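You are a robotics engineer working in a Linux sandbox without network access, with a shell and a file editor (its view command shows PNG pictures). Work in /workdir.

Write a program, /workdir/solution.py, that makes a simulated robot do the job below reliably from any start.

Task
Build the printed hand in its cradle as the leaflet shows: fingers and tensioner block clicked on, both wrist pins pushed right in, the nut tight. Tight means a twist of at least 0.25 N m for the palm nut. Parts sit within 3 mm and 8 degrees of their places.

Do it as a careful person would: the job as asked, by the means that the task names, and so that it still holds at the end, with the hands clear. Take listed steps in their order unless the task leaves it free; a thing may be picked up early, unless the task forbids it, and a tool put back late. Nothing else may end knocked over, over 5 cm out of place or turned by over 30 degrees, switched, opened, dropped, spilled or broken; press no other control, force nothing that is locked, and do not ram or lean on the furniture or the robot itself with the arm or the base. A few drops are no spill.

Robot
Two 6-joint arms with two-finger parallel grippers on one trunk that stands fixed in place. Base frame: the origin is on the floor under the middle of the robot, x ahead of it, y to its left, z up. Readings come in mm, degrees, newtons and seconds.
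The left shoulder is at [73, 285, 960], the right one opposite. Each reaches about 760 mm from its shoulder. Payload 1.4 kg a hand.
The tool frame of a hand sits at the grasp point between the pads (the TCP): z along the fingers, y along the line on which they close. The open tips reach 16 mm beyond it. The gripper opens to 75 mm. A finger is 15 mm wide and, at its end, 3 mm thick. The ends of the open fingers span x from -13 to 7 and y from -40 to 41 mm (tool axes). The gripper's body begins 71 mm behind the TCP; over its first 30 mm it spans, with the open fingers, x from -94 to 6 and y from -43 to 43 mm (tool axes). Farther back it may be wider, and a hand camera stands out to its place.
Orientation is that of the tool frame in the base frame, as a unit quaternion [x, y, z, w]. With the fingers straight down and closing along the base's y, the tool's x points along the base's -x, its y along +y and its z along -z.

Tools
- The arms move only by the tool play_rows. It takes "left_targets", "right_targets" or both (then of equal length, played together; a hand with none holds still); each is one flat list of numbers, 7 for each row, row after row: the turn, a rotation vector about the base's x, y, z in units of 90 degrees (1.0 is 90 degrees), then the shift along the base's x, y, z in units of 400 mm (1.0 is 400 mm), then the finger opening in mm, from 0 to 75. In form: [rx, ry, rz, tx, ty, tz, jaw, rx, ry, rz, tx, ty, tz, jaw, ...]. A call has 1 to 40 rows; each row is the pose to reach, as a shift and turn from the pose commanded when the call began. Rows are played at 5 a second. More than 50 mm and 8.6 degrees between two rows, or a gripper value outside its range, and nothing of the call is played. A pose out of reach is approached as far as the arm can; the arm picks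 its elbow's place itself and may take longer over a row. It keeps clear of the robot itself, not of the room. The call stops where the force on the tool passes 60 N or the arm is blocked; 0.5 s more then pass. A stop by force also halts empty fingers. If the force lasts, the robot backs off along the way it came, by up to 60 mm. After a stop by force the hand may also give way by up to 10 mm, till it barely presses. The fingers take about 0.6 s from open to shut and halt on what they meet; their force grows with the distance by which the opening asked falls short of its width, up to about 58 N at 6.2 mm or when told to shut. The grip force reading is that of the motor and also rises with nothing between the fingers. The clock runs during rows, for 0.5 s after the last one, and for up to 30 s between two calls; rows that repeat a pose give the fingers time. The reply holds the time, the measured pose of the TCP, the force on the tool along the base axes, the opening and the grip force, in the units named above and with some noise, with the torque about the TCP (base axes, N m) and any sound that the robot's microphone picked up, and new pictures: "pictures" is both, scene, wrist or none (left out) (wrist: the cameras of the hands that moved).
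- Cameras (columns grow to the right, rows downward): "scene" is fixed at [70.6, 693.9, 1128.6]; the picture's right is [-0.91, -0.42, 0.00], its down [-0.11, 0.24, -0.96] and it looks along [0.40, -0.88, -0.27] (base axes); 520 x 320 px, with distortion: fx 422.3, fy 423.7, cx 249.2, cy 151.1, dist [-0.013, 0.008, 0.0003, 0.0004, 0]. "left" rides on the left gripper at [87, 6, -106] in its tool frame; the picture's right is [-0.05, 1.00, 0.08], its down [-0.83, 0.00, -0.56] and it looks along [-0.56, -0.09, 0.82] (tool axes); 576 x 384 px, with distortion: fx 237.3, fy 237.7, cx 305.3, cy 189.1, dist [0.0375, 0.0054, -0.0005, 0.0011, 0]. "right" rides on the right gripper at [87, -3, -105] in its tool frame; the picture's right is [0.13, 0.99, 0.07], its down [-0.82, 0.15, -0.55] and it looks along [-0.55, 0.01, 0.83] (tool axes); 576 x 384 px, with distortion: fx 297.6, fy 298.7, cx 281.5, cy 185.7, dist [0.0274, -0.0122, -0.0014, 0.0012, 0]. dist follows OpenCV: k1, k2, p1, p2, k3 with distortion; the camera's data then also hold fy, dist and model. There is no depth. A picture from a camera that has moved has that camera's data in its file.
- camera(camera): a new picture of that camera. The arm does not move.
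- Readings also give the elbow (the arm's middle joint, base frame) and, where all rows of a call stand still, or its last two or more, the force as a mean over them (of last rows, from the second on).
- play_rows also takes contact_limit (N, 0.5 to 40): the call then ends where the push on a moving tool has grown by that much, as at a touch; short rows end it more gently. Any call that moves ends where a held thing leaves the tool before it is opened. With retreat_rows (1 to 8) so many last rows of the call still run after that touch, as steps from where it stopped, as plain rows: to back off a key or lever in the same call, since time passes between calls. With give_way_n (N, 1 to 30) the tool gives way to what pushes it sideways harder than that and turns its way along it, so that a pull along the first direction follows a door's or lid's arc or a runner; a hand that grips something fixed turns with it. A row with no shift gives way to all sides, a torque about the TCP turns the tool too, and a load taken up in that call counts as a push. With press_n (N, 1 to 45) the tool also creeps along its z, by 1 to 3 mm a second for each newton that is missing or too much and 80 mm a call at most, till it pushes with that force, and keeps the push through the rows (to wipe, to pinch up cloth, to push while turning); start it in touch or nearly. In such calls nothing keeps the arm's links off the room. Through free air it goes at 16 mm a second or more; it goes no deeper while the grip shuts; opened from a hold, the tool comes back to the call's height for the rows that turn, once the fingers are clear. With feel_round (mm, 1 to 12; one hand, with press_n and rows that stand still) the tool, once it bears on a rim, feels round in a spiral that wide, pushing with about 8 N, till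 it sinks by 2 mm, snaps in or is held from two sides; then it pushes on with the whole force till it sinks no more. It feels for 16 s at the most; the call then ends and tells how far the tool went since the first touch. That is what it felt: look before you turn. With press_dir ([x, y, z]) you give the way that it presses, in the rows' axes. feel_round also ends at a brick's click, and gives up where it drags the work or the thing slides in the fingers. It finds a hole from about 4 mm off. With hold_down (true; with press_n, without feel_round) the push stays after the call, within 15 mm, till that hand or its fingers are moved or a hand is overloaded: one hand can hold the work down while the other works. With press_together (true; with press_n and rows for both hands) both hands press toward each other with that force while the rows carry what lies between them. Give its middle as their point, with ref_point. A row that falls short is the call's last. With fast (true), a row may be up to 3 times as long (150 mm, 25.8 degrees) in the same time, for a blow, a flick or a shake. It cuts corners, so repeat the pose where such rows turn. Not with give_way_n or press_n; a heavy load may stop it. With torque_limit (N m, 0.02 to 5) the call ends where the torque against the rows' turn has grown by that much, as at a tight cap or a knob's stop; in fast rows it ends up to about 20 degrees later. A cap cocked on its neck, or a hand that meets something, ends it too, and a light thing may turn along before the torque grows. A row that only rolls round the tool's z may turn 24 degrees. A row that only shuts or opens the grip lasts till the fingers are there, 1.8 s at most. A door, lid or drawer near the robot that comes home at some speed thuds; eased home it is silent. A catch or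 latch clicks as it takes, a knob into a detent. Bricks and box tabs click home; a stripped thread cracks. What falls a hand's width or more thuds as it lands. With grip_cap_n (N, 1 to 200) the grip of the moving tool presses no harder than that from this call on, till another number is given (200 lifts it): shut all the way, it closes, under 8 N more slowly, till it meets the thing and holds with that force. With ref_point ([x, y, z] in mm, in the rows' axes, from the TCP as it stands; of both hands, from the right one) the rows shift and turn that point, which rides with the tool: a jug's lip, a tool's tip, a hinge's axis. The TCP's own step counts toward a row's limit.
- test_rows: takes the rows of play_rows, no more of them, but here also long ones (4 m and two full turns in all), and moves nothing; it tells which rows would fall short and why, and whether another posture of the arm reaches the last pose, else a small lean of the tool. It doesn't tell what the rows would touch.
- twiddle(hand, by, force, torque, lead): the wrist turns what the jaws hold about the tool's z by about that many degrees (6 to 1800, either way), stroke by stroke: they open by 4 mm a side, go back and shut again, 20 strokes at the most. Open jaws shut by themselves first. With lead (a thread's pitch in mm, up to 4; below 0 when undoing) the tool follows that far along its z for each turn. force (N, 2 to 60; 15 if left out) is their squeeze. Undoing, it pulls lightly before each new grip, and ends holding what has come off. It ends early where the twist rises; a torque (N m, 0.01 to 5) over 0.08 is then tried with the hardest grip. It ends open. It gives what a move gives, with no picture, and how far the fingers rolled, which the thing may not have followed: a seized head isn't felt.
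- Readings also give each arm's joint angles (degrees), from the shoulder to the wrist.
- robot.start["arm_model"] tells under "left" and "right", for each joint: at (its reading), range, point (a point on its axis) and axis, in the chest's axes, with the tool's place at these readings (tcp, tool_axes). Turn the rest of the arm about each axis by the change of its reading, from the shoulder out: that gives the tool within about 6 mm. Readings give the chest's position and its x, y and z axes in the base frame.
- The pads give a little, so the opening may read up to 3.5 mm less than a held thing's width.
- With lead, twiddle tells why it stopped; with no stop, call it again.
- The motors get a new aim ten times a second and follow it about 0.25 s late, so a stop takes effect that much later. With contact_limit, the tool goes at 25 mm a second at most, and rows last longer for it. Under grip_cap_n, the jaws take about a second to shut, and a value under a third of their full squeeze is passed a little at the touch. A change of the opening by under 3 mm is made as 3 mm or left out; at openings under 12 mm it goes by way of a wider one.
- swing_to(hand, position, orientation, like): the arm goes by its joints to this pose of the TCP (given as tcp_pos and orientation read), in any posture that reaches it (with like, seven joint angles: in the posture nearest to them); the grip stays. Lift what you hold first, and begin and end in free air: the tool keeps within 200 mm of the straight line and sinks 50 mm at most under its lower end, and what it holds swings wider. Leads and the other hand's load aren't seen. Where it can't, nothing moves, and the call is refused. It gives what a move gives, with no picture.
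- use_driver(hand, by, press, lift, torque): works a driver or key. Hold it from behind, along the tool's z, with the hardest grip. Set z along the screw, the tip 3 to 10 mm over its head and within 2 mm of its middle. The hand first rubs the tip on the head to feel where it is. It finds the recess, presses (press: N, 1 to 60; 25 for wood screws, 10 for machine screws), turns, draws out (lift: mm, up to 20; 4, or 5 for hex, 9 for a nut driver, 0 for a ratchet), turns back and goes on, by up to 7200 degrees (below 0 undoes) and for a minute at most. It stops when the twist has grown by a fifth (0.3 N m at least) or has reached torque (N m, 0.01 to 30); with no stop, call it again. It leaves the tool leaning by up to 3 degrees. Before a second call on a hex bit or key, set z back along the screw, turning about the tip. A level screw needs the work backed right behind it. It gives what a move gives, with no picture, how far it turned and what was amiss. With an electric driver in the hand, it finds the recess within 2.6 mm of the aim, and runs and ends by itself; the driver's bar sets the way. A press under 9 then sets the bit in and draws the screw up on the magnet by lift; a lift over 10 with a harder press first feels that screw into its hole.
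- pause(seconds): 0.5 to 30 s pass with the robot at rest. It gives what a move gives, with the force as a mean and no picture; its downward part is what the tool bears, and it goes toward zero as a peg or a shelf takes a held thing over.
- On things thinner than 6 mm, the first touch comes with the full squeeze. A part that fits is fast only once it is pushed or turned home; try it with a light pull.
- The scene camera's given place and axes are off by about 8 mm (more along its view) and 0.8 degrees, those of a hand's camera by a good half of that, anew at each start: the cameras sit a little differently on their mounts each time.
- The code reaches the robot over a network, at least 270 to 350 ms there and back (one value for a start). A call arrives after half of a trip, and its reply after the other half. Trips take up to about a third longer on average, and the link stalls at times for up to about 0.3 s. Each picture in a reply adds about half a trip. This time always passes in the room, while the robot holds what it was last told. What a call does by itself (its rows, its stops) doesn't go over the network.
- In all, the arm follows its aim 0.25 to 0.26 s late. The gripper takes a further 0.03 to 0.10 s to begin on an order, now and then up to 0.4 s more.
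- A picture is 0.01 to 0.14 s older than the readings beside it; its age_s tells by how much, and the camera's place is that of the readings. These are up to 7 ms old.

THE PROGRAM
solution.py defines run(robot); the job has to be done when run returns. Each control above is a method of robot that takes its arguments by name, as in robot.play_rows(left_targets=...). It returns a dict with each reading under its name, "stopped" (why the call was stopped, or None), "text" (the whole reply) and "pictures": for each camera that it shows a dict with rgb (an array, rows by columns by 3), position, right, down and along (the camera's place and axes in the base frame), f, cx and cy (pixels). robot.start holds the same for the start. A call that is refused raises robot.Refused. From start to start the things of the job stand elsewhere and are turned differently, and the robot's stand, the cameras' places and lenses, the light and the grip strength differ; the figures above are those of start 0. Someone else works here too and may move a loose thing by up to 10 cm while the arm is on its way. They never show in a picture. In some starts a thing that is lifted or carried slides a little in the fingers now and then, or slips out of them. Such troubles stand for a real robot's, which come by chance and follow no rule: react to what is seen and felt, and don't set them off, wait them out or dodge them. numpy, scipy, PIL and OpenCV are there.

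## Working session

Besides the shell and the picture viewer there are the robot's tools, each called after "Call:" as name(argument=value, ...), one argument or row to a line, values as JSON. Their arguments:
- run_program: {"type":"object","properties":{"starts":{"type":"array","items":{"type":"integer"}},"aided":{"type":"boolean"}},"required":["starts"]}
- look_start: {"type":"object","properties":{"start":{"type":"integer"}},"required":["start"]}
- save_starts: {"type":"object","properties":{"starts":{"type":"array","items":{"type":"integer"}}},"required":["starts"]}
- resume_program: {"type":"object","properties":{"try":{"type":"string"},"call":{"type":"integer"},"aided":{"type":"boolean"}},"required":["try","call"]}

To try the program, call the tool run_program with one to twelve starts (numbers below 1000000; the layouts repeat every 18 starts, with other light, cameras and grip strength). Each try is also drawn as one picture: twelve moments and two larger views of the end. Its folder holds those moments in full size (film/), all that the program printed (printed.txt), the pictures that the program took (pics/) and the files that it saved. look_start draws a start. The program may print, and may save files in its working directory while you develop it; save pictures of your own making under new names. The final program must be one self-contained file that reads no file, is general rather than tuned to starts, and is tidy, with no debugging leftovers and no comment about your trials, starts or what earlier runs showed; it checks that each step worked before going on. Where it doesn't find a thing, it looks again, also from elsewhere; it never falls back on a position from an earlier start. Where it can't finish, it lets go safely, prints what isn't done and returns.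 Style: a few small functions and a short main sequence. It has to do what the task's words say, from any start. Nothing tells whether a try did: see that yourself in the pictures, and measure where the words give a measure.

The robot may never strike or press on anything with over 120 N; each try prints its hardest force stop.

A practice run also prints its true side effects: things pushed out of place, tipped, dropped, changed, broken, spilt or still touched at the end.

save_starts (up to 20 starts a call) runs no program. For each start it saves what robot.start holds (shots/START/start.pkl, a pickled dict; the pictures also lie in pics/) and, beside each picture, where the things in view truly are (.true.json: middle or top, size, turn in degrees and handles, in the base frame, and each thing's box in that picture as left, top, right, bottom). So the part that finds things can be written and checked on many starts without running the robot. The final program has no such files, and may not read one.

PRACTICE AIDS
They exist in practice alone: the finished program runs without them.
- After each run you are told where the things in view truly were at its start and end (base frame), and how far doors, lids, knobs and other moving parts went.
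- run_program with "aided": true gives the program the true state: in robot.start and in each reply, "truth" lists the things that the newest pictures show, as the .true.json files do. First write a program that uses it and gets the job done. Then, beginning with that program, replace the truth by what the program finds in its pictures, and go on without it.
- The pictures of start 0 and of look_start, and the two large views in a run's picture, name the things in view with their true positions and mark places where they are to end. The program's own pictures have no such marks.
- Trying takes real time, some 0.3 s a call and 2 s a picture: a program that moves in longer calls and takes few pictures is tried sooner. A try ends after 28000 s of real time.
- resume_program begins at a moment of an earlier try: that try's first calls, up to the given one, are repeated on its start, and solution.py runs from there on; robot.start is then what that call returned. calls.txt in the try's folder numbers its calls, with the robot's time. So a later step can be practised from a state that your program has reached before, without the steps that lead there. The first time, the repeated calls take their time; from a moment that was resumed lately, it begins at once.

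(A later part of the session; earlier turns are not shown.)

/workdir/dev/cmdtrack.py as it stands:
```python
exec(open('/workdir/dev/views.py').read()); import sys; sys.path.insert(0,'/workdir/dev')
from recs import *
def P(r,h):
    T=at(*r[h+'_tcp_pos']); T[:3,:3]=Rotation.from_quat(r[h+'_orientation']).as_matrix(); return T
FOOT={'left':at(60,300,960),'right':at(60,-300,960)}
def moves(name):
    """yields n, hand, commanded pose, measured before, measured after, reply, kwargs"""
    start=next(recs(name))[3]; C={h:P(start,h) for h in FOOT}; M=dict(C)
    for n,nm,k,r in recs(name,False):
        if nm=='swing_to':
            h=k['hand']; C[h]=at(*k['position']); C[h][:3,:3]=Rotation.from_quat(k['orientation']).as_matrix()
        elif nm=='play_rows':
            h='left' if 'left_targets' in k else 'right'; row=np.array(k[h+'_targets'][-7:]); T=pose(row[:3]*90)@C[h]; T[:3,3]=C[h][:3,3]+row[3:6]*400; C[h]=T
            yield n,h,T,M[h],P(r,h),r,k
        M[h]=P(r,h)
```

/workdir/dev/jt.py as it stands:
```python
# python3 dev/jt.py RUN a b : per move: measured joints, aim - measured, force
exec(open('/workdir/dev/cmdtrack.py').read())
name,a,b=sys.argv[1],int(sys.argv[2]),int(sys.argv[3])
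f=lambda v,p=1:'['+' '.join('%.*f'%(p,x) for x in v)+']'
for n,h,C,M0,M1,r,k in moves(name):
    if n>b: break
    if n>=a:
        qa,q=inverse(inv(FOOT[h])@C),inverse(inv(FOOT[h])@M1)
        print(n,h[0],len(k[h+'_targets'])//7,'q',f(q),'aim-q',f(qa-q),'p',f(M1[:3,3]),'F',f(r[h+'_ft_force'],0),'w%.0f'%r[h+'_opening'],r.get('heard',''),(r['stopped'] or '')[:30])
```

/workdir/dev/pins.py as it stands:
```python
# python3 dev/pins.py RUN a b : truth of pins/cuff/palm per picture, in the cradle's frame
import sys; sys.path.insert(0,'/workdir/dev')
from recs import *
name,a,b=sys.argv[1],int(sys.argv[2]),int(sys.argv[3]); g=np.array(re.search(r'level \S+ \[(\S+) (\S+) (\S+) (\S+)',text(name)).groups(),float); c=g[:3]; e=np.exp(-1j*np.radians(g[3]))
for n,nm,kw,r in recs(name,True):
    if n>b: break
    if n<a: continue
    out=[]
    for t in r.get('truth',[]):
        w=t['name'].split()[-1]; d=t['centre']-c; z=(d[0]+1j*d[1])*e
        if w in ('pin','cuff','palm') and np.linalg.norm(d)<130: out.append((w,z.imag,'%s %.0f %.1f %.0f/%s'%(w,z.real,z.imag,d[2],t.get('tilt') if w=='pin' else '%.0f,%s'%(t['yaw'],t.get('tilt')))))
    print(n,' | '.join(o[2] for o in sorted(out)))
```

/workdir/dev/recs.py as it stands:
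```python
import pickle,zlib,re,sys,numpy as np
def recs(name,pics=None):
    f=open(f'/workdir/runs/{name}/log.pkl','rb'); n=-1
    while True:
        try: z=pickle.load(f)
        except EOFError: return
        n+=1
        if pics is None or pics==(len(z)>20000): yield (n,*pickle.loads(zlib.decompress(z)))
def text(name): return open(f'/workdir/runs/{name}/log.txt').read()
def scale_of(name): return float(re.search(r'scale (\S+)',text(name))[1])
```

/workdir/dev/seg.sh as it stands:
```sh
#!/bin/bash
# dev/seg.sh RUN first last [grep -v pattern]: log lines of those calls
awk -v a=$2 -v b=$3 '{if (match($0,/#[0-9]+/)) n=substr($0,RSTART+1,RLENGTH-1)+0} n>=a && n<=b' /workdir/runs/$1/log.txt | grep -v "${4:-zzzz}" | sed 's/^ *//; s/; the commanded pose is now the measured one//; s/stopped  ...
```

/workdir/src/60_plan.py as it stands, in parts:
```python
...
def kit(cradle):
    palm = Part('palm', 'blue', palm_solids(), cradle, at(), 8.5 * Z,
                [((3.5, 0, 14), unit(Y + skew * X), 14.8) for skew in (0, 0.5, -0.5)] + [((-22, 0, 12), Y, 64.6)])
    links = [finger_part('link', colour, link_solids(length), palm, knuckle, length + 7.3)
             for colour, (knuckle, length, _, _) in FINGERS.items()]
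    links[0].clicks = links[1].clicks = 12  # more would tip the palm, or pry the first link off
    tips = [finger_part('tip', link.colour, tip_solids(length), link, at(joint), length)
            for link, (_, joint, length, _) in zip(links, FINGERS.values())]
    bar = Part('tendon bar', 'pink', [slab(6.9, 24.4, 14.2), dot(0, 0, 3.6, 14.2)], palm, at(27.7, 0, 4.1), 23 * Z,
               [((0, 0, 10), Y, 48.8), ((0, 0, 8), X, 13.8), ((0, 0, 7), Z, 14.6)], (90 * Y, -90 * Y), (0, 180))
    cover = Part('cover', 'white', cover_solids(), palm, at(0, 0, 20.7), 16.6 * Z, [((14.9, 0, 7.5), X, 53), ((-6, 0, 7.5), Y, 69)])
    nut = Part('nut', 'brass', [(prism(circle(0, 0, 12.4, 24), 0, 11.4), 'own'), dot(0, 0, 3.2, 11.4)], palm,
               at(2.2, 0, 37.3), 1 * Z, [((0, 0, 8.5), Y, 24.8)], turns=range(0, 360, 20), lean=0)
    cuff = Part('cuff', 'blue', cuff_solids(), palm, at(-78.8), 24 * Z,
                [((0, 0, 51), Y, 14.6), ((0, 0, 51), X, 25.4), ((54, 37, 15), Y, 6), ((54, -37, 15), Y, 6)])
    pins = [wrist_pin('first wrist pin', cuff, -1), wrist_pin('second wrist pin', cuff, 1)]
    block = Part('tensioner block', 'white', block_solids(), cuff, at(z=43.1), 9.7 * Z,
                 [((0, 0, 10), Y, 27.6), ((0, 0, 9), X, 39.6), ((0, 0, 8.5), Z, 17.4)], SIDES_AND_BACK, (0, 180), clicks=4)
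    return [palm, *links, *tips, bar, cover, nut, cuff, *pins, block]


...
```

Call:
run_program(
  starts=[41,44,49,52,53,39,45,48,50,51,47,42],
  aided=true,
)

```text
start 41: the program ran to its end; ended at 758 s after 466 calls; force stops 0; side effects: none; picture: runs/023_start41/film.png
truly, at the start (base frame, mm): printed palm middle [264.0, -137.0, 751.0], turned -92.0 degrees; tendon bar middle [339.0, -494.0, 739.0], turned 175.0 degrees; palm cover middle [428.0, -119.0, 737.0], turned 84.0 degrees; forearm cuff middle [656.0, 8.0, 758.0], turned -113.0 degrees; wrist pin middle [495.0, -90.0, 740.0], turned -69.0 degrees; wrist pin middle [367.0, 53.0, 740.0], turned 79.0 degrees; thumb link middle [590.0, -632.0, 741.0], turned -103.0 degrees; thumb tip middle [266.0, -369.0, 741.0], turned 63.0 degrees; finger link middle [403.0, -684.0, 741.0], turned -57.0 degrees; finger tip middle [273.0, -20.0, 741.0], turned 61.0 degrees; finger link middle [409.0, -472.0, 741.0], turned -10.0 degrees; finger tip middle [472.0, -561.0, 741.0], turned 153.0 degrees; finger link middle [292.0, -641.0, 741.0], turned 149.0 degrees; finger tip middle [372.0, -547.0, 741.0], turned 17.0 degrees; finger link middle [496.0, -438.0, 741.0], turned 30.0 degrees; finger tip middle [421.0, 152.0, 741.0], turned 150.0 degrees
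truly, at the end (base frame, mm): printed palm middle [449.0, -309.0, 771.0], turned -87.0 degrees; tendon bar middle [339.0, -494.0, 739.0], turned 175.0 degrees; palm cover middle [428.0, -119.0, 737.0], turned 84.0 degrees; forearm cuff middle [358.0, -324.0, 778.0], turned -87.0 degrees; wrist pin middle [404.0, -359.0, 765.0], turned -19.0 degrees; wrist pin middle [400.0, -285.0, 765.0], turned -154.0 degrees; thumb link middle [590.0, -632.0, 741.0], turned -103.0 degrees; thumb tip middle [266.0, -369.0, 741.0], turned 63.0 degrees; finger link middle [403.0, -684.0, 741.0], turned -57.0 degrees; finger tip middle [273.0, -20.0, 741.0], turned 61.0 degrees; finger link middle [409.0, -472.0, 741.0], turned -10.0 degrees; finger tip middle [472.0, -561.0, 741.0], turned 153.0 degrees; finger link middle [292.0, -641.0, 741.0], turned 149.0 degrees; finger tip middle [372.0, -547.0, 741.0], turned 17.0 degrees; finger link middle [496.0, -438.0, 741.0], turned 30.0 degrees; finger tip middle [421.0, 152.0, 741.0], turned 150.0 degrees

start 44: the program ran to its end; ended at 653 s after 379 calls; force stops 0; side effects: none; picture: runs/023_start44/film.png
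truly, at the start (base frame, mm): printed palm middle [286.0, -71.0, 753.0], turned 80.0 degrees; tendon bar middle [366.0, -699.0, 743.0], turned -103.0 degrees; palm cover middle [426.0, -38.0, 740.0], turned -14.0 degrees; forearm cuff middle [590.0, 30.0, 761.0], turned -74.0 degrees; wrist pin middle [584.0, -200.0, 744.0], turned -94.0 degrees; wrist pin middle [479.0, -466.0, 744.0], turned -106.0 degrees; thumb link middle [411.0, -510.0, 744.0], turned 25.0 degrees; thumb tip middle [488.0, -382.0, 744.0], turned 47.0 degrees; finger link middle [561.0, -342.0, 744.0], turned 110.0 degrees; finger tip middle [400.0, 63.0, 744.0], turned 80.0 degrees; finger link middle [531.0, -699.0, 744.0], turned 115.0 degrees; finger tip middle [582.0, 133.0, 744.0], turned 129.0 degrees; finger link middle [382.0, 145.0, 744.0], turned 9.0 degrees; finger tip middle [288.0, 100.0, 744.0], turned -117.0 degrees; finger link middle [230.0, -307.0, 744.0], turned 175.0 degrees; finger tip middle [239.0, -751.0, 744.0], turned -29.0 degrees
truly, at the end (base frame, mm): printed palm middle [413.0, -269.0, 773.0], turned -87.0 degrees; tendon bar middle [366.0, -699.0, 743.0], turned -103.0 degrees; palm cover middle [426.0, -38.0, 740.0], turned -14.0 degrees; forearm cuff middle [326.0, -283.0, 781.0], turned -87.0 degrees; wrist pin middle [371.0, -319.0, 768.0], turned 74.0 degrees; thumb link middle [411.0, -510.0, 744.0], turned 25.0 degrees; thumb tip middle [488.0, -382.0, 744.0], turned 47.0 degrees; finger link middle [561.0, -342.0, 744.0], turned 110.0 degrees; finger tip middle [400.0, 63.0, 744.0], turned 80.0 degrees; finger link middle [531.0, -699.0, 744.0], turned 115.0 degrees; finger tip middle [582.0, 133.0, 744.0], turned 129.0 degrees; finger link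 middle [382.0, 145.0, 744.0], turned 9.0 degrees; finger tip middle [288.0, 100.0, 744.0], turned -117.0 degrees; finger link middle [230.0, -307.0, 744.0], turned 175.0 degrees; finger tip middle [239.0, -751.0, 744.0], turned -29.0 degrees; palm nut middle [299.0, -558.0, 742.0], turned -5.0 degrees

start 49: the program ran to its end; ended at 1163 s after 743 calls; force stops 0; side effects: none; picture: runs/023_start49/film.png
truly, at the start (base frame, mm): printed palm middle [351.0, -94.0, 760.0], turned -90.0 degrees; tendon bar middle [355.0, -458.0, 749.0], turned -38.0 degrees; palm cover middle [548.0, -84.0, 747.0], turned 4.0 degrees; forearm cuff middle [532.0, 47.0, 768.0], turned -88.0 degrees; wrist pin middle [243.0, -324.0, 750.0], turned -164.0 degrees; wrist pin middle [245.0, -251.0, 750.0], turned 129.0 degrees; thumb link middle [516.0, -695.0, 751.0], turned 87.0 degrees; thumb tip middle [482.0, -123.0, 751.0], turned -75.0 degrees; finger link middle [394.0, -653.0, 751.0], turned 128.0 degrees; finger tip middle [306.0, 124.0, 751.0], turned -153.0 degrees; finger link middle [504.0, -596.0, 751.0], turned -89.0 degrees; finger tip middle [414.0, 15.0, 751.0], turned 52.0 degrees; finger link middle [251.0, -4.0, 751.0], turned -31.0 degrees; finger tip middle [474.0, -476.0, 751.0], turned 149.0 degrees; finger link middle [312.0, -504.0, 751.0], turned -96.0 degrees; finger tip middle [574.0, -188.0, 751.0], turned 0.0 degrees
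truly, at the end (base frame, mm): printed palm middle [443.0, -320.0, 780.0], turned -88.0 degrees; tendon bar middle [355.0, -458.0, 749.0], turned -38.0 degrees; palm cover middle [548.0, -84.0, 747.0], turned 4.0 degrees; forearm cuff middle [353.0, -332.0, 788.0], turned -89.0 degrees; wrist pin middle [397.0, -370.0, 775.0], turned 1.0 degrees; thumb link middle [516.0, -695.0, 751.0], turned 87.0 degrees; finger link middle [394.0, -653.0, 751.0], turned 128.0 degrees; finger link middle [504.0, -596.0, 751.0], turned -89.0 degrees; finger tip middle [414.0, 15.0, 751.0], turned 52.0 degrees; finger tip middle [474.0, -476.0, 751.0], turned 149.0 degrees; finger link middle [312.0, -504.0, 751.0], turned -96.0 degrees; finger tip middle [574.0, -188.0, 751.0], turned 0.0 degrees; palm nut middle [566.0, -605.0, 748.0], turned 56.0 degrees; tensioner block middle [345.0, -332.0, 813.0], turned 90.0 degrees; switch board middle [482.0, 725.0, 751.0], turned -93.0 degrees

start 52: the program ran to its end; ended at 1011 s after 544 calls; force stops 0; side effects: none; picture: runs/023_start52/film.png
truly, at the start (base frame, mm): printed palm middle [345.0, -77.0, 751.0], turned 28.0 degrees; tendon bar middle [472.0, -455.0, 739.0], turned -171.0 degrees; palm cover middle [478.0, -139.0, 737.0], turned 143.0 degrees; forearm cuff middle [697.0, 34.0, 759.0], turned -148.0 degrees; wrist pin middle [557.0, -169.0, 740.0], turned -98.0 degrees; wrist pin middle [545.0, -483.0, 740.0], turned -88.0 degrees; thumb link middle [438.0, 125.0, 741.0], turned 163.0 degrees; thumb tip middle [287.0, -215.0, 741.0], turned 68.0 degrees; finger link middle [404.0, -547.0, 741.0], turned 86.0 degrees; finger tip middle [296.0, -772.0, 741.0], turned -109.0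 degrees; finger link middle [522.0, 13.0, 741.0], turned -79.0 degrees; finger tip middle [365.0, -460.0, 741.0], turned 108.0 degrees; finger link middle [592.0, -111.0, 741.0], turned 159.0 degrees; finger tip middle [463.0, -715.0, 741.0], turned 149.0 degrees; finger link middle [531.0, 156.0, 741.0], turned -61.0 degrees; finger tip middle [292.0, -609.0, 741.0], turned -34.0 degrees
truly, at the end (base frame, mm): printed palm middle [475.0, -333.0, 772.0], turned -94.0 degrees; palm cover middle [479.0, -137.0, 737.0], turned 145.0 degrees; forearm cuff middle [372.0, -337.0, 791.0], turned -94.0 degrees; wrist pin middle [426.0, -309.0, 766.0], turned 174.0 degrees; thumb link middle [438.0, 125.0, 741.0], turned 163.0 degrees; thumb tip middle [287.0, -215.0, 741.0], turned 68.0 degrees; finger link middle [404.0, -547.0, 741.0], turned 86.0 degrees; finger tip middle [296.0, -772.0, 741.0], turned -109.0 degrees; finger link middle [522.0, 13.0, 741.0], turned -79.0 degrees; finger link middle [592.0, -111.0, 741.0], turned 159.0 degrees; finger tip middle [463.0, -715.0, 741.0], turned 149.0 degrees; finger link middle [531.0, 156.0, 741.0], turned -61.0 degrees; finger tip middle [292.0, -609.0, 741.0], turned -34.0 degrees; palm nut middle [499.0, -595.0, 738.0], turned -134.0 degrees; tensioner block middle [333.0, -548.0, 740.0], turned -44.0 degrees

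start 53: the program ran to its end; ended at 781 s after 433 calls; force stops 0; side effects: none; picture: runs/023_start53/film.png
truly, at the start (base frame, mm): printed palm middle [586.0, 65.0, 755.0], turned 40.0 degrees; tendon bar middle [246.0, -390.0, 743.0], turned 97.0 degrees; palm cover middle [421.0, -118.0, 740.0], turned 127.0 degrees; forearm cuff middle [280.0, -106.0, 763.0], turned -105.0 degrees; wrist pin middle [239.0, -265.0, 744.0], turned 77.0 degrees; wrist pin middle [483.0, -686.0, 744.0], turned -93.0 degrees; thumb link middle [373.0, -13.0, 745.0], turned 165.0 degrees; thumb tip middle [453.0, -497.0, 745.0], turned -82.0 degrees; finger link middle [634.0, -504.0, 745.0], turned -123.0 degrees; finger tip middle [599.0, -441.0, 745.0], turned -160.0 degrees; finger link middle [444.0, -23.0, 745.0], turned -86.0 degrees; finger tip middle [480.0, 58.0, 745.0], turned 57.0 degrees; finger link middle [390.0, -557.0, 745.0], turned 103.0 degrees; finger tip middle [403.0, -620.0, 745.0], turned -177.0 degrees; finger link middle [576.0, -656.0, 745.0], turned -10.0 degrees; finger tip middle [474.0, -581.0, 745.0], turned 58.0 degrees
truly, at the end (base frame, mm): printed palm middle [451.0, -363.0, 776.0], turned -84.0 degrees; tendon bar middle [246.0, -390.0, 743.0], turned 97.0 degrees; palm cover middle [421.0, -118.0, 740.0], turned 127.0 degrees; forearm cuff middle [358.0, -383.0, 784.0], turned -85.0 degrees; wrist pin middle [408.0, -421.0, 770.0], turned -21.0 degrees; thumb link middle [373.0, -13.0, 745.0], turned 165.0 degrees; thumb tip middle [453.0, -497.0, 745.0], turned -82.0 degrees; finger link middle [634.0, -504.0, 745.0], turned -123.0 degrees; finger tip middle [599.0, -441.0, 745.0], turned -160.0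 degrees; finger link middle [444.0, -23.0, 745.0], turned -86.0 degrees; finger tip middle [480.0, 58.0, 745.0], turned 57.0 degrees; finger link middle [390.0, -557.0, 745.0], turned 103.0 degrees; finger tip middle [403.0, -620.0, 745.0], turned -177.0 degrees; finger link middle [576.0, -656.0, 745.0], turned -10.0 degrees; finger tip middle [474.0, -581.0, 745.0], turned 58.0 degrees; palm nut middle [560.0, -543.0, 742.0], turned 14.0 degrees

start 39: the program ran to its end; ended at 848 s after 533 calls; force stops 0; side effects: none; picture: runs/023_start39/film.png
truly, at the start (base frame, mm): printed palm middle [234.0, -111.0, 749.0], turned -73.0 degrees; tendon bar middle [183.0, -349.0, 739.0], turned 5.0 degrees; palm cover middle [486.0, -71.0, 737.0], turned 0.0 degrees; forearm cuff middle [633.0, 8.0, 756.0], turned -120.0 degrees; wrist pin middle [226.0, 6.0, 740.0], turned 144.0 degrees; wrist pin middle [253.0, -571.0, 740.0], turned 69.0 degrees; thumb link middle [311.0, -198.0, 741.0], turned -160.0 degrees; thumb tip middle [282.0, -850.0, 741.0], turned -128.0 degrees; finger link middle [477.0, -619.0, 741.0], turned -165.0 degrees; finger tip middle [401.0, -579.0, 741.0], turned -160.0 degrees; finger link middle [442.0, -117.0, 741.0], turned -128.0 degrees; finger tip middle [140.0, -631.0, 741.0], turned -23.0 degrees; finger link middle [418.0, 48.0, 741.0], turned -34.0 degrees; finger tip middle [175.0, -756.0, 741.0], turned -79.0 degrees; finger link middle [292.0, 128.0, 741.0], turned -77.0 degrees; finger tip middle [535.0, -262.0, 741.0], turned 23.0 degrees
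truly, at the end (base frame, mm): printed palm middle [368.0, -344.0, 768.0], turned -94.0 degrees; tendon bar middle [183.0, -349.0, 739.0], turned 5.0 degrees; palm cover middle [486.0, -71.0, 737.0], turned 0.0 degrees; forearm cuff middle [283.0, -348.0, 775.0], turned -94.0 degrees; wrist pin middle [321.0, -385.0, 763.0], turned -2.0 degrees; thumb link middle [311.0, -198.0, 741.0], turned -160.0 degrees; thumb tip middle [282.0, -850.0, 741.0], turned -128.0 degrees; finger link middle [477.0, -619.0, 741.0], turned -165.0 degrees; finger tip middle [401.0, -579.0, 741.0], turned -160.0 degrees; finger link middle [442.0, -117.0, 741.0], turned -128.0 degrees; finger tip middle [140.0, -631.0, 741.0], turned -23.0 degrees; finger link middle [418.0, 48.0, 741.0], turned -34.0 degrees; finger tip middle [175.0, -756.0, 741.0], turned -79.0 degrees; finger link middle [292.0, 128.0, 741.0], turned -77.0 degrees; finger tip middle [535.0, -262.0, 741.0], turned 23.0 degrees; palm nut middle [282.0, -488.0, 738.0], turned 96.0 degrees

start 45: the program ran to its end; ended at 1297 s after 800 calls; force stops 0; side effects: none; picture: runs/023_start45/film.png
truly, at the start (base frame, mm): printed palm middle [366.0, -105.0, 765.0], turned 5.0 degrees; tendon bar middle [563.0, -69.0, 755.0], turned 132.0 degrees; palm cover middle [456.0, -137.0, 753.0], turned -80.0 degrees; forearm cuff middle [667.0, 8.0, 772.0], turned 1.0 degrees; wrist pin middle [396.0, -693.0, 756.0], turned 30.0 degrees; wrist pin middle [598.0, -440.0, 756.0], turned -96.0 degrees; thumb link middle [642.0, -145.0, 756.0], turned -34.0 degrees; thumb tip middle [424.0, -535.0, 756.0], turned 96.0 degrees; finger link middle [548.0, 78.0, 756.0], turned -24.0 degrees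; finger tip middle [301.0, -529.0, 756.0], turned 94.0 degrees; finger link middle [500.0, -602.0, 756.0], turned -173.0 degrees; finger tip middle [373.0, -460.0, 756.0], turned -11.0 degrees; finger link middle [510.0, -147.0, 756.0], turned 15.0 degrees; finger tip middle [410.0, 10.0, 756.0], turned -51.0 degrees; finger link middle [487.0, -746.0, 756.0], turned 175.0 degrees; finger tip middle [526.0, -506.0, 756.0], turned 79.0 degrees
truly, at the end (base frame, mm): printed palm middle [493.0, -325.0, 784.0], turned -91.0 degrees; tendon bar middle [563.0, -69.0, 755.0], turned 132.0 degrees; palm cover middle [456.0, -137.0, 753.0], turned -80.0 degrees; forearm cuff middle [409.0, -332.0, 791.0], turned -91.0 degrees; wrist pin middle [449.0, -367.0, 779.0], turned -11.0 degrees; thumb link middle [642.0, -145.0, 756.0], turned -34.0 degrees; thumb tip middle [424.0, -535.0, 756.0], turned 96.0 degrees; finger link middle [548.0, 78.0, 756.0], turned -24.0 degrees; finger tip middle [301.0, -529.0, 756.0], turned 94.0 degrees; finger link middle [500.0, -602.0, 756.0], turned -173.0 degrees; finger tip middle [373.0, -460.0, 756.0], turned -11.0 degrees; finger link middle [510.0, -147.0, 756.0], turned 15.0 degrees; finger tip middle [410.0, 10.0, 756.0], turned -51.0 degrees; finger link middle [487.0, -746.0, 756.0], turned 175.0 degrees; finger tip middle [526.0, -506.0, 756.0], turned 79.0 degrees; palm nut middle [558.0, -573.0, 754.0], turned 163.0 degrees

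start 48: the program ran to its end; ended at 1170 s after 748 calls; force stops 0; side effects: hand cuff is still touched; hand tensioner is still touched; picture: runs/023_start48/film.png
truly, at the start (base frame, mm): printed palm middle [616.0, 276.0, 762.0], turned 114.0 degrees; tendon bar middle [269.0, 106.0, 750.0], turned -91.0 degrees; palm cover middle [659.0, 153.0, 748.0], turned 32.0 degrees; forearm cuff middle [473.0, 92.0, 769.0], turned 77.0 degrees; wrist pin middle [338.0, 149.0, 751.0], turned 139.0 degrees; wrist pin middle [485.0, 292.0, 751.0], turned -105.0 degrees; thumb link middle [337.0, -488.0, 752.0], turned 167.0 degrees; thumb tip middle [453.0, -242.0, 752.0], turned 168.0 degrees; finger link middle [428.0, -438.0, 752.0], turned 111.0 degrees; finger tip middle [279.0, -208.0, 752.0], turned -170.0 degrees; finger link middle [285.0, -7.0, 752.0], turned -5.0 degrees; finger tip middle [298.0, -285.0, 752.0], turned 139.0 degrees; finger link middle [535.0, -326.0, 752.0], turned 146.0 degrees; finger tip middle [404.0, -504.0, 752.0], turned 14.0 degrees; finger link middle [395.0, -406.0, 752.0], turned -64.0 degrees; finger tip middle [478.0, -413.0, 752.0], turned -143.0 degrees
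truly, at the end (base frame, mm): printed palm middle [486.0, -101.0, 782.0], turned -84.0 degrees; tendon bar middle [269.0, 106.0, 750.0], turned -91.0 degrees; palm cover middle [659.0, 153.0, 748.0], turned 32.0 degrees; forearm cuff middle [489.0, 227.0, 868.0], turned -99.0 degrees; wrist pin middle [390.0, -6.0, 757.0], turned -29.0 degrees; wrist pin middle [461.0, -199.0, 757.0], turned 107.0 degrees; thumb link middle [337.0, -488.0, 752.0], turned 167.0 degrees; thumb tip middle [453.0, -242.0, 752.0], turned 168.0 degrees; finger link middle [428.0, -438.0, 752.0], turned 111.0 degrees; finger tip middle [279.0, -208.0, 752.0], turned -170.0 degrees; finger link middle [284.0, -10.0, 752.0], turned -5.0 degrees; finger tip middle [298.0, -285.0, 752.0], turned 139.0 degrees; finger link middle [535.0, -326.0, 752.0], turned 146.0 degrees; finger tip middle [404.0, -504.0, 752.0], turned 14.0 degrees; finger link middle [395.0, -406.0, 752.0], turned -64.0 degrees; finger tip middle [478.0, -413.0, 752.0], turned -143.0 degrees

start 50: the program ran to its end; ended at 4410 s after 2101 calls; force stops 0; side effects: none; picture: runs/023_start50/film.png
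truly, at the start (base frame, mm): printed palm middle [709.0, 534.0, 758.0], turned -54.0 degrees; tendon bar middle [630.0, 581.0, 747.0], turned 151.0 degrees; palm cover middle [540.0, 446.0, 745.0], turned 25.0 degrees; forearm cuff middle [392.0, 460.0, 765.0], turned -19.0 degrees; wrist pin middle [443.0, 0.0, 748.0], turned 60.0 degrees; wrist pin middle [433.0, 121.0, 749.0], turned 95.0 degrees; thumb link middle [500.0, 375.0, 749.0], turned -122.0 degrees; thumb tip middle [617.0, 308.0, 749.0], turned 133.0 degrees; finger link middle [609.0, -66.0, 749.0], turned 20.0 degrees; finger tip middle [291.0, -87.0, 749.0], turned 145.0 degrees; finger link middle [455.0, -94.0, 749.0], turned 138.0 degrees; finger tip middle [300.0, 325.0, 749.0], turned 116.0 degrees; finger link middle [315.0, -201.0, 749.0], turned -106.0 degrees; finger tip middle [420.0, 574.0, 749.0], turned -95.0 degrees; finger link middle [271.0, -14.0, 749.0], turned 56.0 degrees; finger tip middle [601.0, -203.0, 749.0], turned -58.0 degrees
truly, at the end (base frame, mm): printed palm middle [481.0, 219.0, 777.0], turned -92.0 degrees; tendon bar middle [630.0, 581.0, 747.0], turned 151.0 degrees; palm cover middle [540.0, 446.0, 745.0], turned 25.0 degrees; thumb link middle [500.0, 375.0, 749.0], turned -122.0 degrees; thumb tip middle [396.0, -21.0, 749.0], turned 73.0 degrees; finger tip middle [291.0, -87.0, 749.0], turned 145.0 degrees; finger link middle [315.0, -201.0, 749.0], turned -106.0 degrees; finger tip middle [420.0, 574.0, 749.0], turned -95.0 degrees; finger link middle [271.0, -14.0, 749.0], turned 56.0 degrees; palm nut middle [290.0, 89.0, 747.0], turned -77.0 degrees

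start 51: the program ran to its end; ended at 722 s after 423 calls; force stops 0; side effects: none; picture: runs/023_start51/film.png
truly, at the start (base frame, mm): printed palm middle [298.0, -15.0, 754.0], turned -97.0 degrees; tendon bar middle [178.0, -252.0, 742.0], turned -121.0 degrees; palm cover middle [434.0, -4.0, 740.0], turned -112.0 degrees; forearm cuff middle [649.0, -1.0, 762.0], turned -116.0 degrees; wrist pin middle [311.0, 106.0, 743.0], turned -163.0 degrees; wrist pin middle [366.0, -520.0, 743.0], turned 146.0 degrees; thumb link middle [411.0, -544.0, 744.0], turned 82.0 degrees; thumb tip middle [345.0, -412.0, 744.0], turned -3.0 degrees; finger link middle [277.0, -518.0, 744.0], turned 46.0 degrees; finger tip middle [440.0, -461.0, 744.0], turned -38.0 degrees; finger link middle [346.0, -605.0, 744.0], turned 38.0 degrees; finger tip middle [251.0, -570.0, 744.0], turned -110.0 degrees; finger link middle [361.0, 176.0, 744.0], turned 123.0 degrees; finger tip middle [183.0, -187.0, 744.0], turned -128.0 degrees; finger link middle [201.0, -482.0, 744.0], turned 80.0 degrees; finger tip middle [530.0, -236.0, 744.0], turned -14.0 degrees
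truly, at the end (base frame, mm): tendon bar middle [178.0, -252.0, 742.0], turned -121.0 degrees; palm cover middle [434.0, -4.0, 740.0], turned -112.0 degrees; forearm cuff middle [288.0, -292.0, 783.0], turned -91.0 degrees; wrist pin middle [334.0, -332.0, 769.0], turned -28.0 degrees; thumb link middle [411.0, -544.0, 744.0], turned 82.0 degrees; thumb tip middle [345.0, -412.0, 744.0], turned -3.0 degrees; finger link middle [277.0, -518.0, 744.0], turned 46.0 degrees; finger tip middle [440.0, -461.0, 744.0], turned -38.0 degrees; finger link middle [346.0, -605.0, 744.0], turned 38.0 degrees; finger tip middle [251.0, -570.0, 744.0], turned -110.0 degrees; finger link middle [361.0, 176.0, 744.0], turned 123.0 degrees; finger tip middle [183.0, -187.0, 744.0], turned -128.0 degrees; finger link middle [201.0, -482.0, 744.0], turned 80.0 degrees; palm nut middle [183.0, -613.0, 741.0], turned -28.0 degrees; tensioner block middle [280.0, -292.0, 809.0], turned -91.0 degrees

start 47: the program ran to its end; ended at 4043 s after 1933 calls; force stops 0; side effects: none; picture: runs/023_start47/film.png
truly, at the start (base frame, mm): printed palm middle [455.0, 415.0, 753.0], turned -83.0 degrees; tendon bar middle [308.0, -347.0, 743.0], turned 175.0 degrees; palm cover middle [646.0, 356.0, 740.0], turned 1.0 degrees; forearm cuff middle [615.0, 526.0, 761.0], turned -130.0 degrees; wrist pin middle [587.0, 41.0, 744.0], turned 164.0 degrees; wrist pin middle [460.0, -7.0, 744.0], turned -176.0 degrees; thumb link middle [452.0, -184.0, 744.0], turned 127.0 degrees; thumb tip middle [692.0, 251.0, 744.0], turned 155.0 degrees; finger link middle [462.0, 300.0, 744.0], turned 54.0 degrees; finger tip middle [549.0, -33.0, 744.0], turned -177.0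 degrees; finger link middle [318.0, -200.0, 744.0], turned 51.0 degrees; finger tip middle [530.0, -150.0, 744.0], turned -62.0 degrees; finger link middle [460.0, -257.0, 744.0], turned 50.0 degrees; finger tip middle [380.0, 40.0, 744.0], turned 25.0 degrees; finger link middle [516.0, 560.0, 744.0], turned -19.0 degrees; finger tip middle [549.0, 384.0, 744.0], turned -22.0 degrees
truly, at the end (base frame, mm): printed palm middle [565.0, 442.0, 753.0], turned -83.0 degrees; palm cover middle [646.0, 356.0, 740.0], turned 1.0 degrees; forearm cuff middle [456.0, 523.0, 761.0], turned -137.0 degrees; wrist pin middle [474.0, 121.0, 763.0], turned -97.0 degrees; thumb link middle [452.0, -184.0, 744.0], turned 127.0 degrees; finger tip middle [412.0, 366.0, 743.0], turned -178.0 degrees; finger tip middle [530.0, -150.0, 744.0], turned -62.0 degrees; finger tip middle [380.0, 40.0, 744.0], turned 25.0 degrees; finger link middle [516.0, 560.0, 744.0], turned -19.0 degrees; finger tip middle [555.0, 377.0, 744.0], turned -45.0 degrees

start 42: the program ran to its end; ended at 1140 s after 644 calls; force stops 0; side effects: none; picture: runs/023_start42/film.png
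truly, at the start (base frame, mm): printed palm middle [398.0, -82.0, 766.0], turned 105.0 degrees; tendon bar middle [691.0, -341.0, 756.0], turned 20.0 degrees; palm cover middle [519.0, -45.0, 753.0], turned 7.0 degrees; forearm cuff middle [686.0, 97.0, 773.0], turned -155.0 degrees; wrist pin middle [409.0, -552.0, 757.0], turned -38.0 degrees; wrist pin middle [452.0, -574.0, 757.0], turned 21.0 degrees; thumb link middle [390.0, -367.0, 757.0], turned 36.0 degrees; thumb tip middle [639.0, -59.0, 757.0], turned -40.0 degrees; finger link middle [548.0, -345.0, 757.0], turned 75.0 degrees; finger tip middle [421.0, -643.0, 757.0], turned 96.0 degrees; finger link middle [649.0, -586.0, 757.0], turned -147.0 degrees; finger tip middle [430.0, 90.0, 757.0], turned -89.0 degrees; finger link middle [623.0, -493.0, 757.0], turned -12.0 degrees; finger tip middle [510.0, -449.0, 757.0], turned 175.0 degrees; finger link middle [366.0, 149.0, 757.0], turned -14.0 degrees; finger tip middle [631.0, -126.0, 757.0], turned 12.0 degrees
truly, at the end (base frame, mm): printed palm middle [527.0, -236.0, 785.0], turned -87.0 degrees; tendon bar middle [691.0, -341.0, 756.0], turned 20.0 degrees; palm cover middle [519.0, -45.0, 753.0], turned 7.0 degrees; forearm cuff middle [443.0, -249.0, 792.0], turned -87.0 degrees; wrist pin middle [481.0, -212.0, 780.0], turned -17.0 degrees; wrist pin middle [485.0, -282.0, 780.0], turned 161.0 degrees; thumb link middle [390.0, -367.0, 757.0], turned 36.0 degrees; thumb tip middle [639.0, -59.0, 757.0], turned -40.0 degrees; finger link middle [548.0, -345.0, 757.0], turned 75.0 degrees; finger tip middle [421.0, -643.0, 757.0], turned 96.0 degrees; finger link middle [649.0, -586.0, 757.0], turned -147.0 degrees; finger tip middle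 [430.0, 90.0, 757.0], turned -89.0 degrees; finger link middle [623.0, -493.0, 757.0], turned -12.0 degrees; finger tip middle [510.0, -449.0, 757.0], turned 175.0 degrees; finger link middle [366.0, 149.0, 757.0], turned -14.0 degrees; finger tip middle [631.0, -126.0, 757.0], turned 12.0 degrees
```

```bash
cd /workdir; python3 dev/brief.py 023 | cut -c1-800
```

```text
39:  | 54 palmL. | 82 cuff+L. | 149 fwpLL. | 201 swpL. f1.2 s0.0 | 235 tb+LUF < did not click>+LsUF < did not click>+LUT. finf sinf | 431 fwp+L. | 486 swpL. f3.0 s0.0t f0.8 s0.8
41:  | 40 palmL. | 70 cuff+L. | 140 fwpL. | 177 swp+L. f2.8 s1.5t f0.0 s2.0t f2.5 s-0.2t f-0.2 s3.2t f1.2 s0.0 | 299 tbL <nd was held up> <nd was held up> <nd was held up> <nd was held up> <nd was held up> FAIL f2.0 s1.0t f-0.5 s2.8t f2.2 s-0.5t f-0.5 s0.0
42:  | 61 palm+L. | 121 cuff+LLLL. | 227 fwp+L. | 284 swp+L. f-0.2 s4.2+ <nd was held up>?++?++L. f1.8 s1.5t f-0.8 s2.0t f2.2 s-0.5t f-0.2 s2.0t f1.8 s-0.2t f-0.2 s0.5 | 520 tbL <nd was held up> <nd was held up> <nd was held up> <nd was held up> <nd was held up> FAIL f-0.2 s1.0
44:  | 41 palm?++L. | 101 cuff+L. | 158 fwpL. | 192 swp+L. f0.8 s2.0t f1.5 s0.0 | 258 tbL <nd was held up> <nd was held up> <nd was held up> <nd was held up> <nd was held up> FAIL f1.5 s0.0
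45:  | 47 palmL. | 78 cuff+L. | 128 fwpL. | 164 swp+L. f2.0 s2.0t f-1.0 s3.5t f4.8 s0.0 | 254 fwpL. finf sinf++?+++L. | 404 swpL. f4.5 s1.2 | 436 fwpL. f1.5 s3.2t f5.2 s0.0+LLL. f1.8 s5.8 | 550 swpL. f6.5 s0.5 | 591 fwpLL. f0.5 sinf | 648 swp+L. f1.8 s1.8t f-0.8 s2.2t | 732 tbsL. f3.8 s2.0t f0.2 s3.8t f2.5 s0.5t f0.2 s1.2
47:  | 41 palmL. | 69 cuff+L. | 132 fwp+L. | 207 swp+LL. f5.0 s-0.2 | 288 fwp+?+LL. finf sinf+?+? < was not found> < was not found> < was not found> < was not found>+? < was not found> FAIL | 1358 swp?+?? <he grip missed>?+?+?+?? <he grip missed>?+?+?+?+?+???D <e measured one>?+?+L. finf sinf
48:  | 42 palm++L. | 143 cuff+L. | 214 fwp+LL. | 299 swp+LLLLL. finf s0.0 | 440 fwp+L. f0.8 s3.5t f2.8 s-0.2t f0.5 s1.5 | 530 tb?+?LUF < did not click>+LsUF < did not click>+ <nd was held up> <nd was held up> <nd was held up> FAILb
49:  | 71 palmL. | 105 cuffL. | 149 fwp?++L. | 210 swp+L. f1.8 s2.8t f2.2 s0.0t f-0.5 s0.0 | 293 tbLUF < did not click>+LUF < did not click>+LUF < did not click>+LUF < did not click>+?L?UF < did not click> FAIL finf sinf | 561 fwp+LLLLL. | 678 swp+L. f0.2 s2.8t f1.5 s-0.5
50:  | 58 palm+L. | 120 cuffL. | 155 fwpL. | 186 swpL. f5.0 s3.2 | 217 fwpL. f-0.5 sinf | 295 swp?+?+?+?+?+?+?+? <d not be taken>?+?+?+? < was not found>+?+?+?++?+?+?? <nd was held up>?+?+??LLLLLL < did not go in>?+?+?+L. finf s-0.5 | 1908 fwp?+?+?+?+ ENOUGH Error
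51:  | 41 palmL. | 76 cuff+L. | 134 fwp+L. | 192 swp?++L. f2.0 s1.2t f-0.8 s3.2t f2.8 s0.0t f-0.5 s1.5 | 299 tbL <nd was held up> <nd was held up> <nd was held up> <nd was held up> <nd was held up> FAIL f0.0 s1.0
52:  | 41 palmL. | 72 cuff+LL. | 139 fwp+L. | 201 swp+L. f4.0 s0.8 | 265 fwpL. f-0.5 sinf | 298 swp <nd was held up>++LL. finf sinf
53:  | 41 palm+L. | 107 cuffL. | 144 fwp+L. | 193 swp+L. f2.2 s0.0t f-0.5 s0.5 | 259 tbsL. f3.2 sinf
```

```bash
cd /workdir && grep -H GAUGE runs/023_start*/log.txt | sed 's/runs.023_start//; s/.log.txt: *//; s/GAUGE //; s/irst wrist pin//; s/econd wrist pin//; s/cuff \[[^]]*\]//; s/| true//' | awk '{d=sqrt($6*$6+$7*$7); tilt=$NF; printf "%s %s %s %s y%s t%s; ", $1,$2,$3,$4,$6,tilt; if (NR%6==0) print ""}' | sed 's/e=0//g'
```

```text
39#235 f 1.2 .52 y1.2 t95; 39#235 s 0.0 .33 y0.9 t96; 39#431 f inf .14 y-27.8 t90; 39#431 s inf .09 y55.2 t90; 39#519 f 3.0 .43 y0.5 t97; 39#519 s 0.0 .48 y0.4 t96; 
39#532 f 0.8 .39 y0.9 t96; 39#532 s 0.8 .42 y0.3 t96; 41#243 f 2.8 .45 y1.0 t96; 41#243 s 1.5 .46 y0.6 t95; 41#258 f 0.0 .37 y0.4 t96; 41#258 s 2.0 .49 y0.2 t96; 
41#272 f 2.5 .40 y0.9 t97; 41#272 s -0.2 .28 y0.5 t95; 41#285 f -0.2 .40 y1.1 t96; 41#285 s 3.2 .29 y0.9 t97; 41#299 f 1.2 .36 y0.6 t97; 41#299 s 0.0 .44 y1.1 t96; 
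41#424 f 2.0 .61 y1.2 t96; 41#424 s 1.0 .31 y0.0 t95; 41#437 f -0.5 .32 y0.9 t96; 41#437 s 2.8 .59 y0.5 t97; 41#450 f 2.2 .55 y1.2 t97; 41#450 s -0.5 .39 y0.2 t96; 
41#465 f -0.5 .42 y0.1 t96; 41#465 s 0.0 .42 y0.4 t96; 42#338 f -0.2 .44 y0.0 t96; 42#338 s 4.2 .59 y0.4 t101; 42#453 f 1.8 .51 y1.4 t96; 42#453 s 1.5 .49 y1.4 t97; 
42#466 f -0.8 .38 y1.3 t96; 42#466 s 2.0 .36 y1.3 t97; 42#478 f 2.2 .52 y1.7 t97; 42#478 s -0.5 .46 y0.3 t96; 42#491 f -0.2 .39 y1.3 t96; 42#491 s 2.0 .35 y0.8 t97; 
42#507 f 1.8 .48 y1.3 t96; 42#507 s -0.2 .34 y1.1 t96; 42#520 f -0.2 .44 y1.7 t96; 42#520 s 0.5 .31 y0.7 t96; 42#642 f -0.2 .49 y1.2 t96; 42#642 s 1.0 .40 y1.6 t96; 
44#244 f 0.8 .51 y-0.6 t96; 44#244 s 2.0 .51 y-0.8 t96; 44#258 f 1.5 .56 y-0.6 t96; 44#258 s 0.0 .51 y-0.5 t95; 44#378 f 1.5 .33 y-0.0 t96; 44#378 s 0.0 .34 y-0.0 t96; 
45#225 f 2.0 .53 y1.7 t97; 45#225 s 2.0 .36 y0.5 t97; 45#240 f -1.0 .41 y1.2 t96; 45#240 s 3.5 .31 y0.6 t98; 45#254 f 4.8 .61 y1.3 t103; 45#254 s 0.0 .32 y0.5 t96; 
45#296 f inf .13 y t.13; 45#296 s inf .06 y33.8 t90; 45#436 f 4.5 .36 y1.3 t100; 45#436 s 1.2 .46 y0.5 t96; 45#470 f 1.5 .55 y1.4 t97; 45#470 s 3.2 .48 y0.5 t98; 
45#485 f 5.2 .40 y2.1 t103; 45#485 s 0.0 .49 y0.8 t96; 45#550 f 1.8 .55 y1.6 t97; 45#550 s 5.8 .36 y1.0 t103; 45#591 f 6.5 .64 y1.2 t103; 45#591 s 0.5 .50 y1.1 t97; 
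45#648 f 0.5 .47 y1.6 t96; 45#648 s inf .08 y-66.4 t96; 45#708 f 1.8 .46 y1.8 t97; 45#708 s 1.8 .52 y1.1 t96; 45#721 f -0.8 .50 y0.8 t96; 45#721 s 2.2 .44 y1.1 t96; 
45#760 f 3.8 .32 y1.4 t99; 45#760 s 2.0 .52 y0.5 t97; 45#773 f 0.2 .37 y1.4 t96; 45#773 s 3.8 .42 y1.2 t99; 45#786 f 2.5 .38 y1.5 t97; 45#786 s 0.5 .33 y1.3 t96; 
45#799 f 0.2 .45 y1.5 t96; 45#799 s 1.2 .38 y0.8 t96; 47#288 f 5.0 .50 y0.0 t103; 47#288 s -0.2 .41 y-0.9 t95; 47#361 f inf .07 y8.3 t90; 47#361 s inf .03 y-65.9 t90; 
47#1700 f inf .03 y8.7 t90; 47#1700 s inf .21 y-0.1 t90; 48#440 f inf .14 y73.8 t96; 48#440 s 0.0 .35 y0.4 t96; 48#499 f 0.8 .34 y-0.1 t96; 48#499 s 3.5 .29 y-0.8 t98; 
48#517 f 2.8 .53 y-0.5 t96; 48#517 s -0.2 .31 y-0.3 t96; 48#530 f 0.5 .58 y-0.0 t96; 48#530 s 1.5 .36 y-0.5 t97; 49#265 f 1.8 .34 y1.1 t97; 49#265 s 2.8 .55 y1.2 t97; 
49#280 f 2.2 .36 y1.6 t97; 49#280 s 0.0 .41 y1.0 t95; 49#293 f -0.5 .43 y1.1 t95; 49#293 s 0.0 .44 y1.2 t95; 49#561 f inf .13 y t.13; 49#561 s inf .11 y55.8 t90; 
49#728 f 0.2 .44 y1.8 t96; 49#728 s 2.8 .43 y0.4 t96; 49#742 f 1.5 .35 y1.1 t97; 49#742 s -0.5 .39 y0.6 t95; 50#217 f 5.0 .58 y-0.2 t103; 50#217 s 3.2 .37 y-0.2 t97; 
50#257 f -0.5 .41 y-0.2 t96; 50#257 s inf .16 y-69.5 t96; 50#1883 f inf .10 y69.9 t95; 50#1883 s -0.5 .42 y-0.0 t95; 51#250 f 2.0 .66 y0.9 t96; 51#250 s 1.2 .43 y-0.3 t97; 
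51#265 f -0.8 .40 y0.7 t96; 51#265 s 3.2 .44 y0.3 t97; 51#283 f 2.8 .38 y0.8 t97; 51#283 s 0.0 .35 y0.1 t96; 51#299 f -0.5 .39 y0.3 t96; 51#299 s 1.5 .33 y0.3 t96; 
51#422 f 0.0 .40 y1.2 t96; 51#422 s 1.0 .33 y1.1 t96; 52#265 f 4.0 .51 y1.1 t98; 52#265 s 0.8 .48 y1.1 t96; 52#298 f -0.5 .30 y0.3 t103; 52#298 s inf e=-0.00 y-78.3 t103; 
52#404 f inf .24 y2.1 t104; 52#404 s inf .05 y-4.5 t103; 53#245 f 2.2 .61 y1.8 t96; 53#245 s 0.0 .37 y0.6 t95; 53#259 f -0.5 .37 y0.5 t96; 53#259 s 0.5 .35 y0.5 t95; 
53#289 f 3.2 .39 y1.3 t99; 53#289 s inf .22 y1.0 t97; 
```

```bash
cd /workdir && P(){ python3 dev/pins.py 023_start$1 $2 $3 | awk '{k=$0; sub(/^[0-9]+/,"",k); if (k!=p) print; p=k}' | sed 's/palm/P/; s/cuff/C/; s/pin //g' | cut -c1-130; W=110 dev/seg.sh 023_start$1 $2 $3 | grep LOWER; }; for s in "50 172 217" "47 255 288" "52 240 265" "45 250 296"; do echo == $s; P $s; done; python3 dev/jt.py 023_start50 201 213 | cut -d' ' -f1,3,11- | cut -c1-110
```

```text
== 50 172 217
172 C -62 -0.2 26/-92,0 | P 23 9.8 19/-92,0 | -22 -90.8 -9/94 | -21 -58.8 16/92
181 C -63 -0.2 26/-91,0 | P 24 9.8 19/-92,0 | -22 -90.8 -9/94 | -21 -34.7 15/90
186 C -63 -0.2 26/-92,0 | P 23 9.8 19/-92,0 | -22 -90.8 -9/94 | -22 -35.8 14/95
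196 C -63 -0.2 26/-92,0 | P 23 9.8 19/-92,0 | -19 -91.7 42/93 | -22 -35.8 14/95
199 C -63 -0.2 26/-92,0 | P 23 9.8 19/-92,0 | -24 53.2 56/92
202 C -63 -0.2 26/-92,0 | P 23 9.8 19/-92,0 | -22 57.3 14/93
210 C -63 -1.2 26/-92,0 | P 23 9.8 19/-92,0 | -21 37.3 15/91
215 C -63 -0.2 26/-92,0 | P 23 9.8 19/-92,0 | -21 37.3 13/97
217 C -63 -0.2 26/-92,0 | P 23 9.8 19/-92,0 | -22 -40.8 13/103 | -21 37.3 13/97
#181 LOWER first wrist pin [0.4 2.2 -0.2 -0.4 0.0 0.1] base [0.0 0.0 0.8 0.1 -0.3 0.1]
#210 LOWER second wrist pin [-0.5 0.8 0.4 -3.0 -0.4 -0.3] base [0.3 0.2 -0.5 0.4 0.4 0.1]
== 47 255 288
264 C -66 -0.9 26/-97,0 | P 24 10.6 18/-96,0 | -24 -38.7 13/96 | -22 47.9 11/89
266 C -66 -0.9 26/-97,0 | P 24 10.6 18/-96,0 | -24 -38.7 13/96 | -22 48.9 10/90
271 C -66 -0.9 26/-97,0 | P 24 10.6 18/-96,0 | -24 -38.7 13/96 | -21 59.1 14/89
280 C -65 -0.8 26/-97,0 | P 24 9.6 18/-96,0 | -24 -40.7 12/100 | -23 33.8 14/90
285 C -65 0.2 26/-97,0 | P 23 9.5 18/-97,0 | -24 -41.7 12/103 | -22 34.9 13/95
#264 LOWER second wrist pin [-0.5 0.0 3.2 -13.5 -0.6 -0.6] base [-0.1 -0.0 -1.2 -0.0 -0.0 0.1]
#280 LOWER second wrist pin [-0.0 -1.3 0.2 0.8 -0.6 1.9] base [0.1 -0.2 -1.2 0.1 0.2 0.2]
== 52 240 265
240 C -70 -0.9 28/-93,0 | P 26 11.9 20/-94,0 | -23 -40.7 14/96
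242 C -70 -0.9 28/-93,0 | P 26 11.9 20/-94,0 | -23 -40.7 14/96 | -28 65.2 56/89
245 C -70 -0.9 28/-93,0 | P 26 11.9 20/-94,0 | -23 -40.7 14/96 | -26 65.4 14/89
257 C -71 -2.0 28/-94,0 | P 25 10.8 20/-93,0 | -24 -43.8 14/98 | -26 38.3 15/89
262 C -71 -2.0 28/-94,0 | P 25 10.8 20/-93,0 | -24 -43.8 14/98 | -25 39.4 14/96
#257 LOWER second wrist pin [-0.3 -0.8 1.0 -1.1 -0.5 -0.7] base [-0.1 0.2 -0.5 -0.1 -0.1 0.1]
== 45 250 296
254 C -62 0.9 26/-91,0 | P 22 10.4 19/-92,0 | -22 -37.4 13/103 | -22 34.6 14/96
270 C -61 1.9 55/-93,22 | P 22 6.4 41/-95,30 | -20 -38.4 60/100 | -18 35.7 58/89
272 C -60 1.0 26/-91,0 | P 22 10.4 19/-91,0 | -22 -53.4 60/90 | -61 68.9 -3/90
275 C -60 1.0 26/-91,0 | P 22 10.4 19/-91,0 | -23 -52.4 14/90 | -61 68.9 -3/90
289 C -62 1.9 26/-90,1 | P 22 11.4 19/-91,1 | -20 -31.4 16/89 | -61 68.9 -3/90
294 C -61 1.9 26/-90,0 | P 22 11.4 19/-91,0 | 17 -111.7 -9/90 | -61 68.9 -3/90
#289 LOWER first wrist pin [3.0 -0.1 -0.4 0.3 0.0 -1.1] base [0.0 -0.9 0.8 0.6 -0.3 0.1]
201 2 aim-q [0.1 -0.9 0.1 -0.4 -0.4 -0.3] p [437.5 284.0 779.2] F [2 0 -2] w16  
203 1 aim-q [-0.2 -0.8 0.3 0.2 -0.1 -0.4] p [437.9 278.1 781.0] F [4 2 -2] w16  
204 1 aim-q [-0.2 -0.1 -0.1 0.4 0.3 -0.2] p [436.6 273.7 779.5] F [1 0 0] w16  
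205 1 aim-q [-0.2 -0.6 -0.6 0.4 0.3 -0.3] p [436.0 270.1 780.0] F [1 0 -1] w16  
206 1 aim-q [-0.2 -0.8 -0.3 0.1 0.3 -0.2] p [436.7 267.1 780.4] F [0 1 -1] w16  
207 1 aim-q [-0.1 -0.9 -0.0 -0.1 0.2 -0.3] p [436.8 262.7 780.6] F [0 1 -0] w16  
208 1 aim-q [-0.1 -0.9 0.2 -0.3 0.4 -0.2] p [437.3 260.4 781.0] F [3 0 -2] w16  
209 4 aim-q [-0.1 -0.9 0.2 -0.3 0.3 -0.2] p [437.1 260.4 780.9] F [0 0 -2] w16  
211 4 aim-q [-0.0 -0.5 -0.3 0.1 0.4 -0.1] p [437.3 260.4 781.7] F [-2 1 -0] w16  
212 3 aim-q [-0.1 -0.5 -0.3 0.1 0.4 -0.1] p [437.4 260.6 781.7] F [-1 0 -1] w24  
213 5 aim-q [-0.0 -1.0 -0.1 0.1 0.0 -0.0] p [440.1 260.9 834.4] F [2 1 -2] w24  
```

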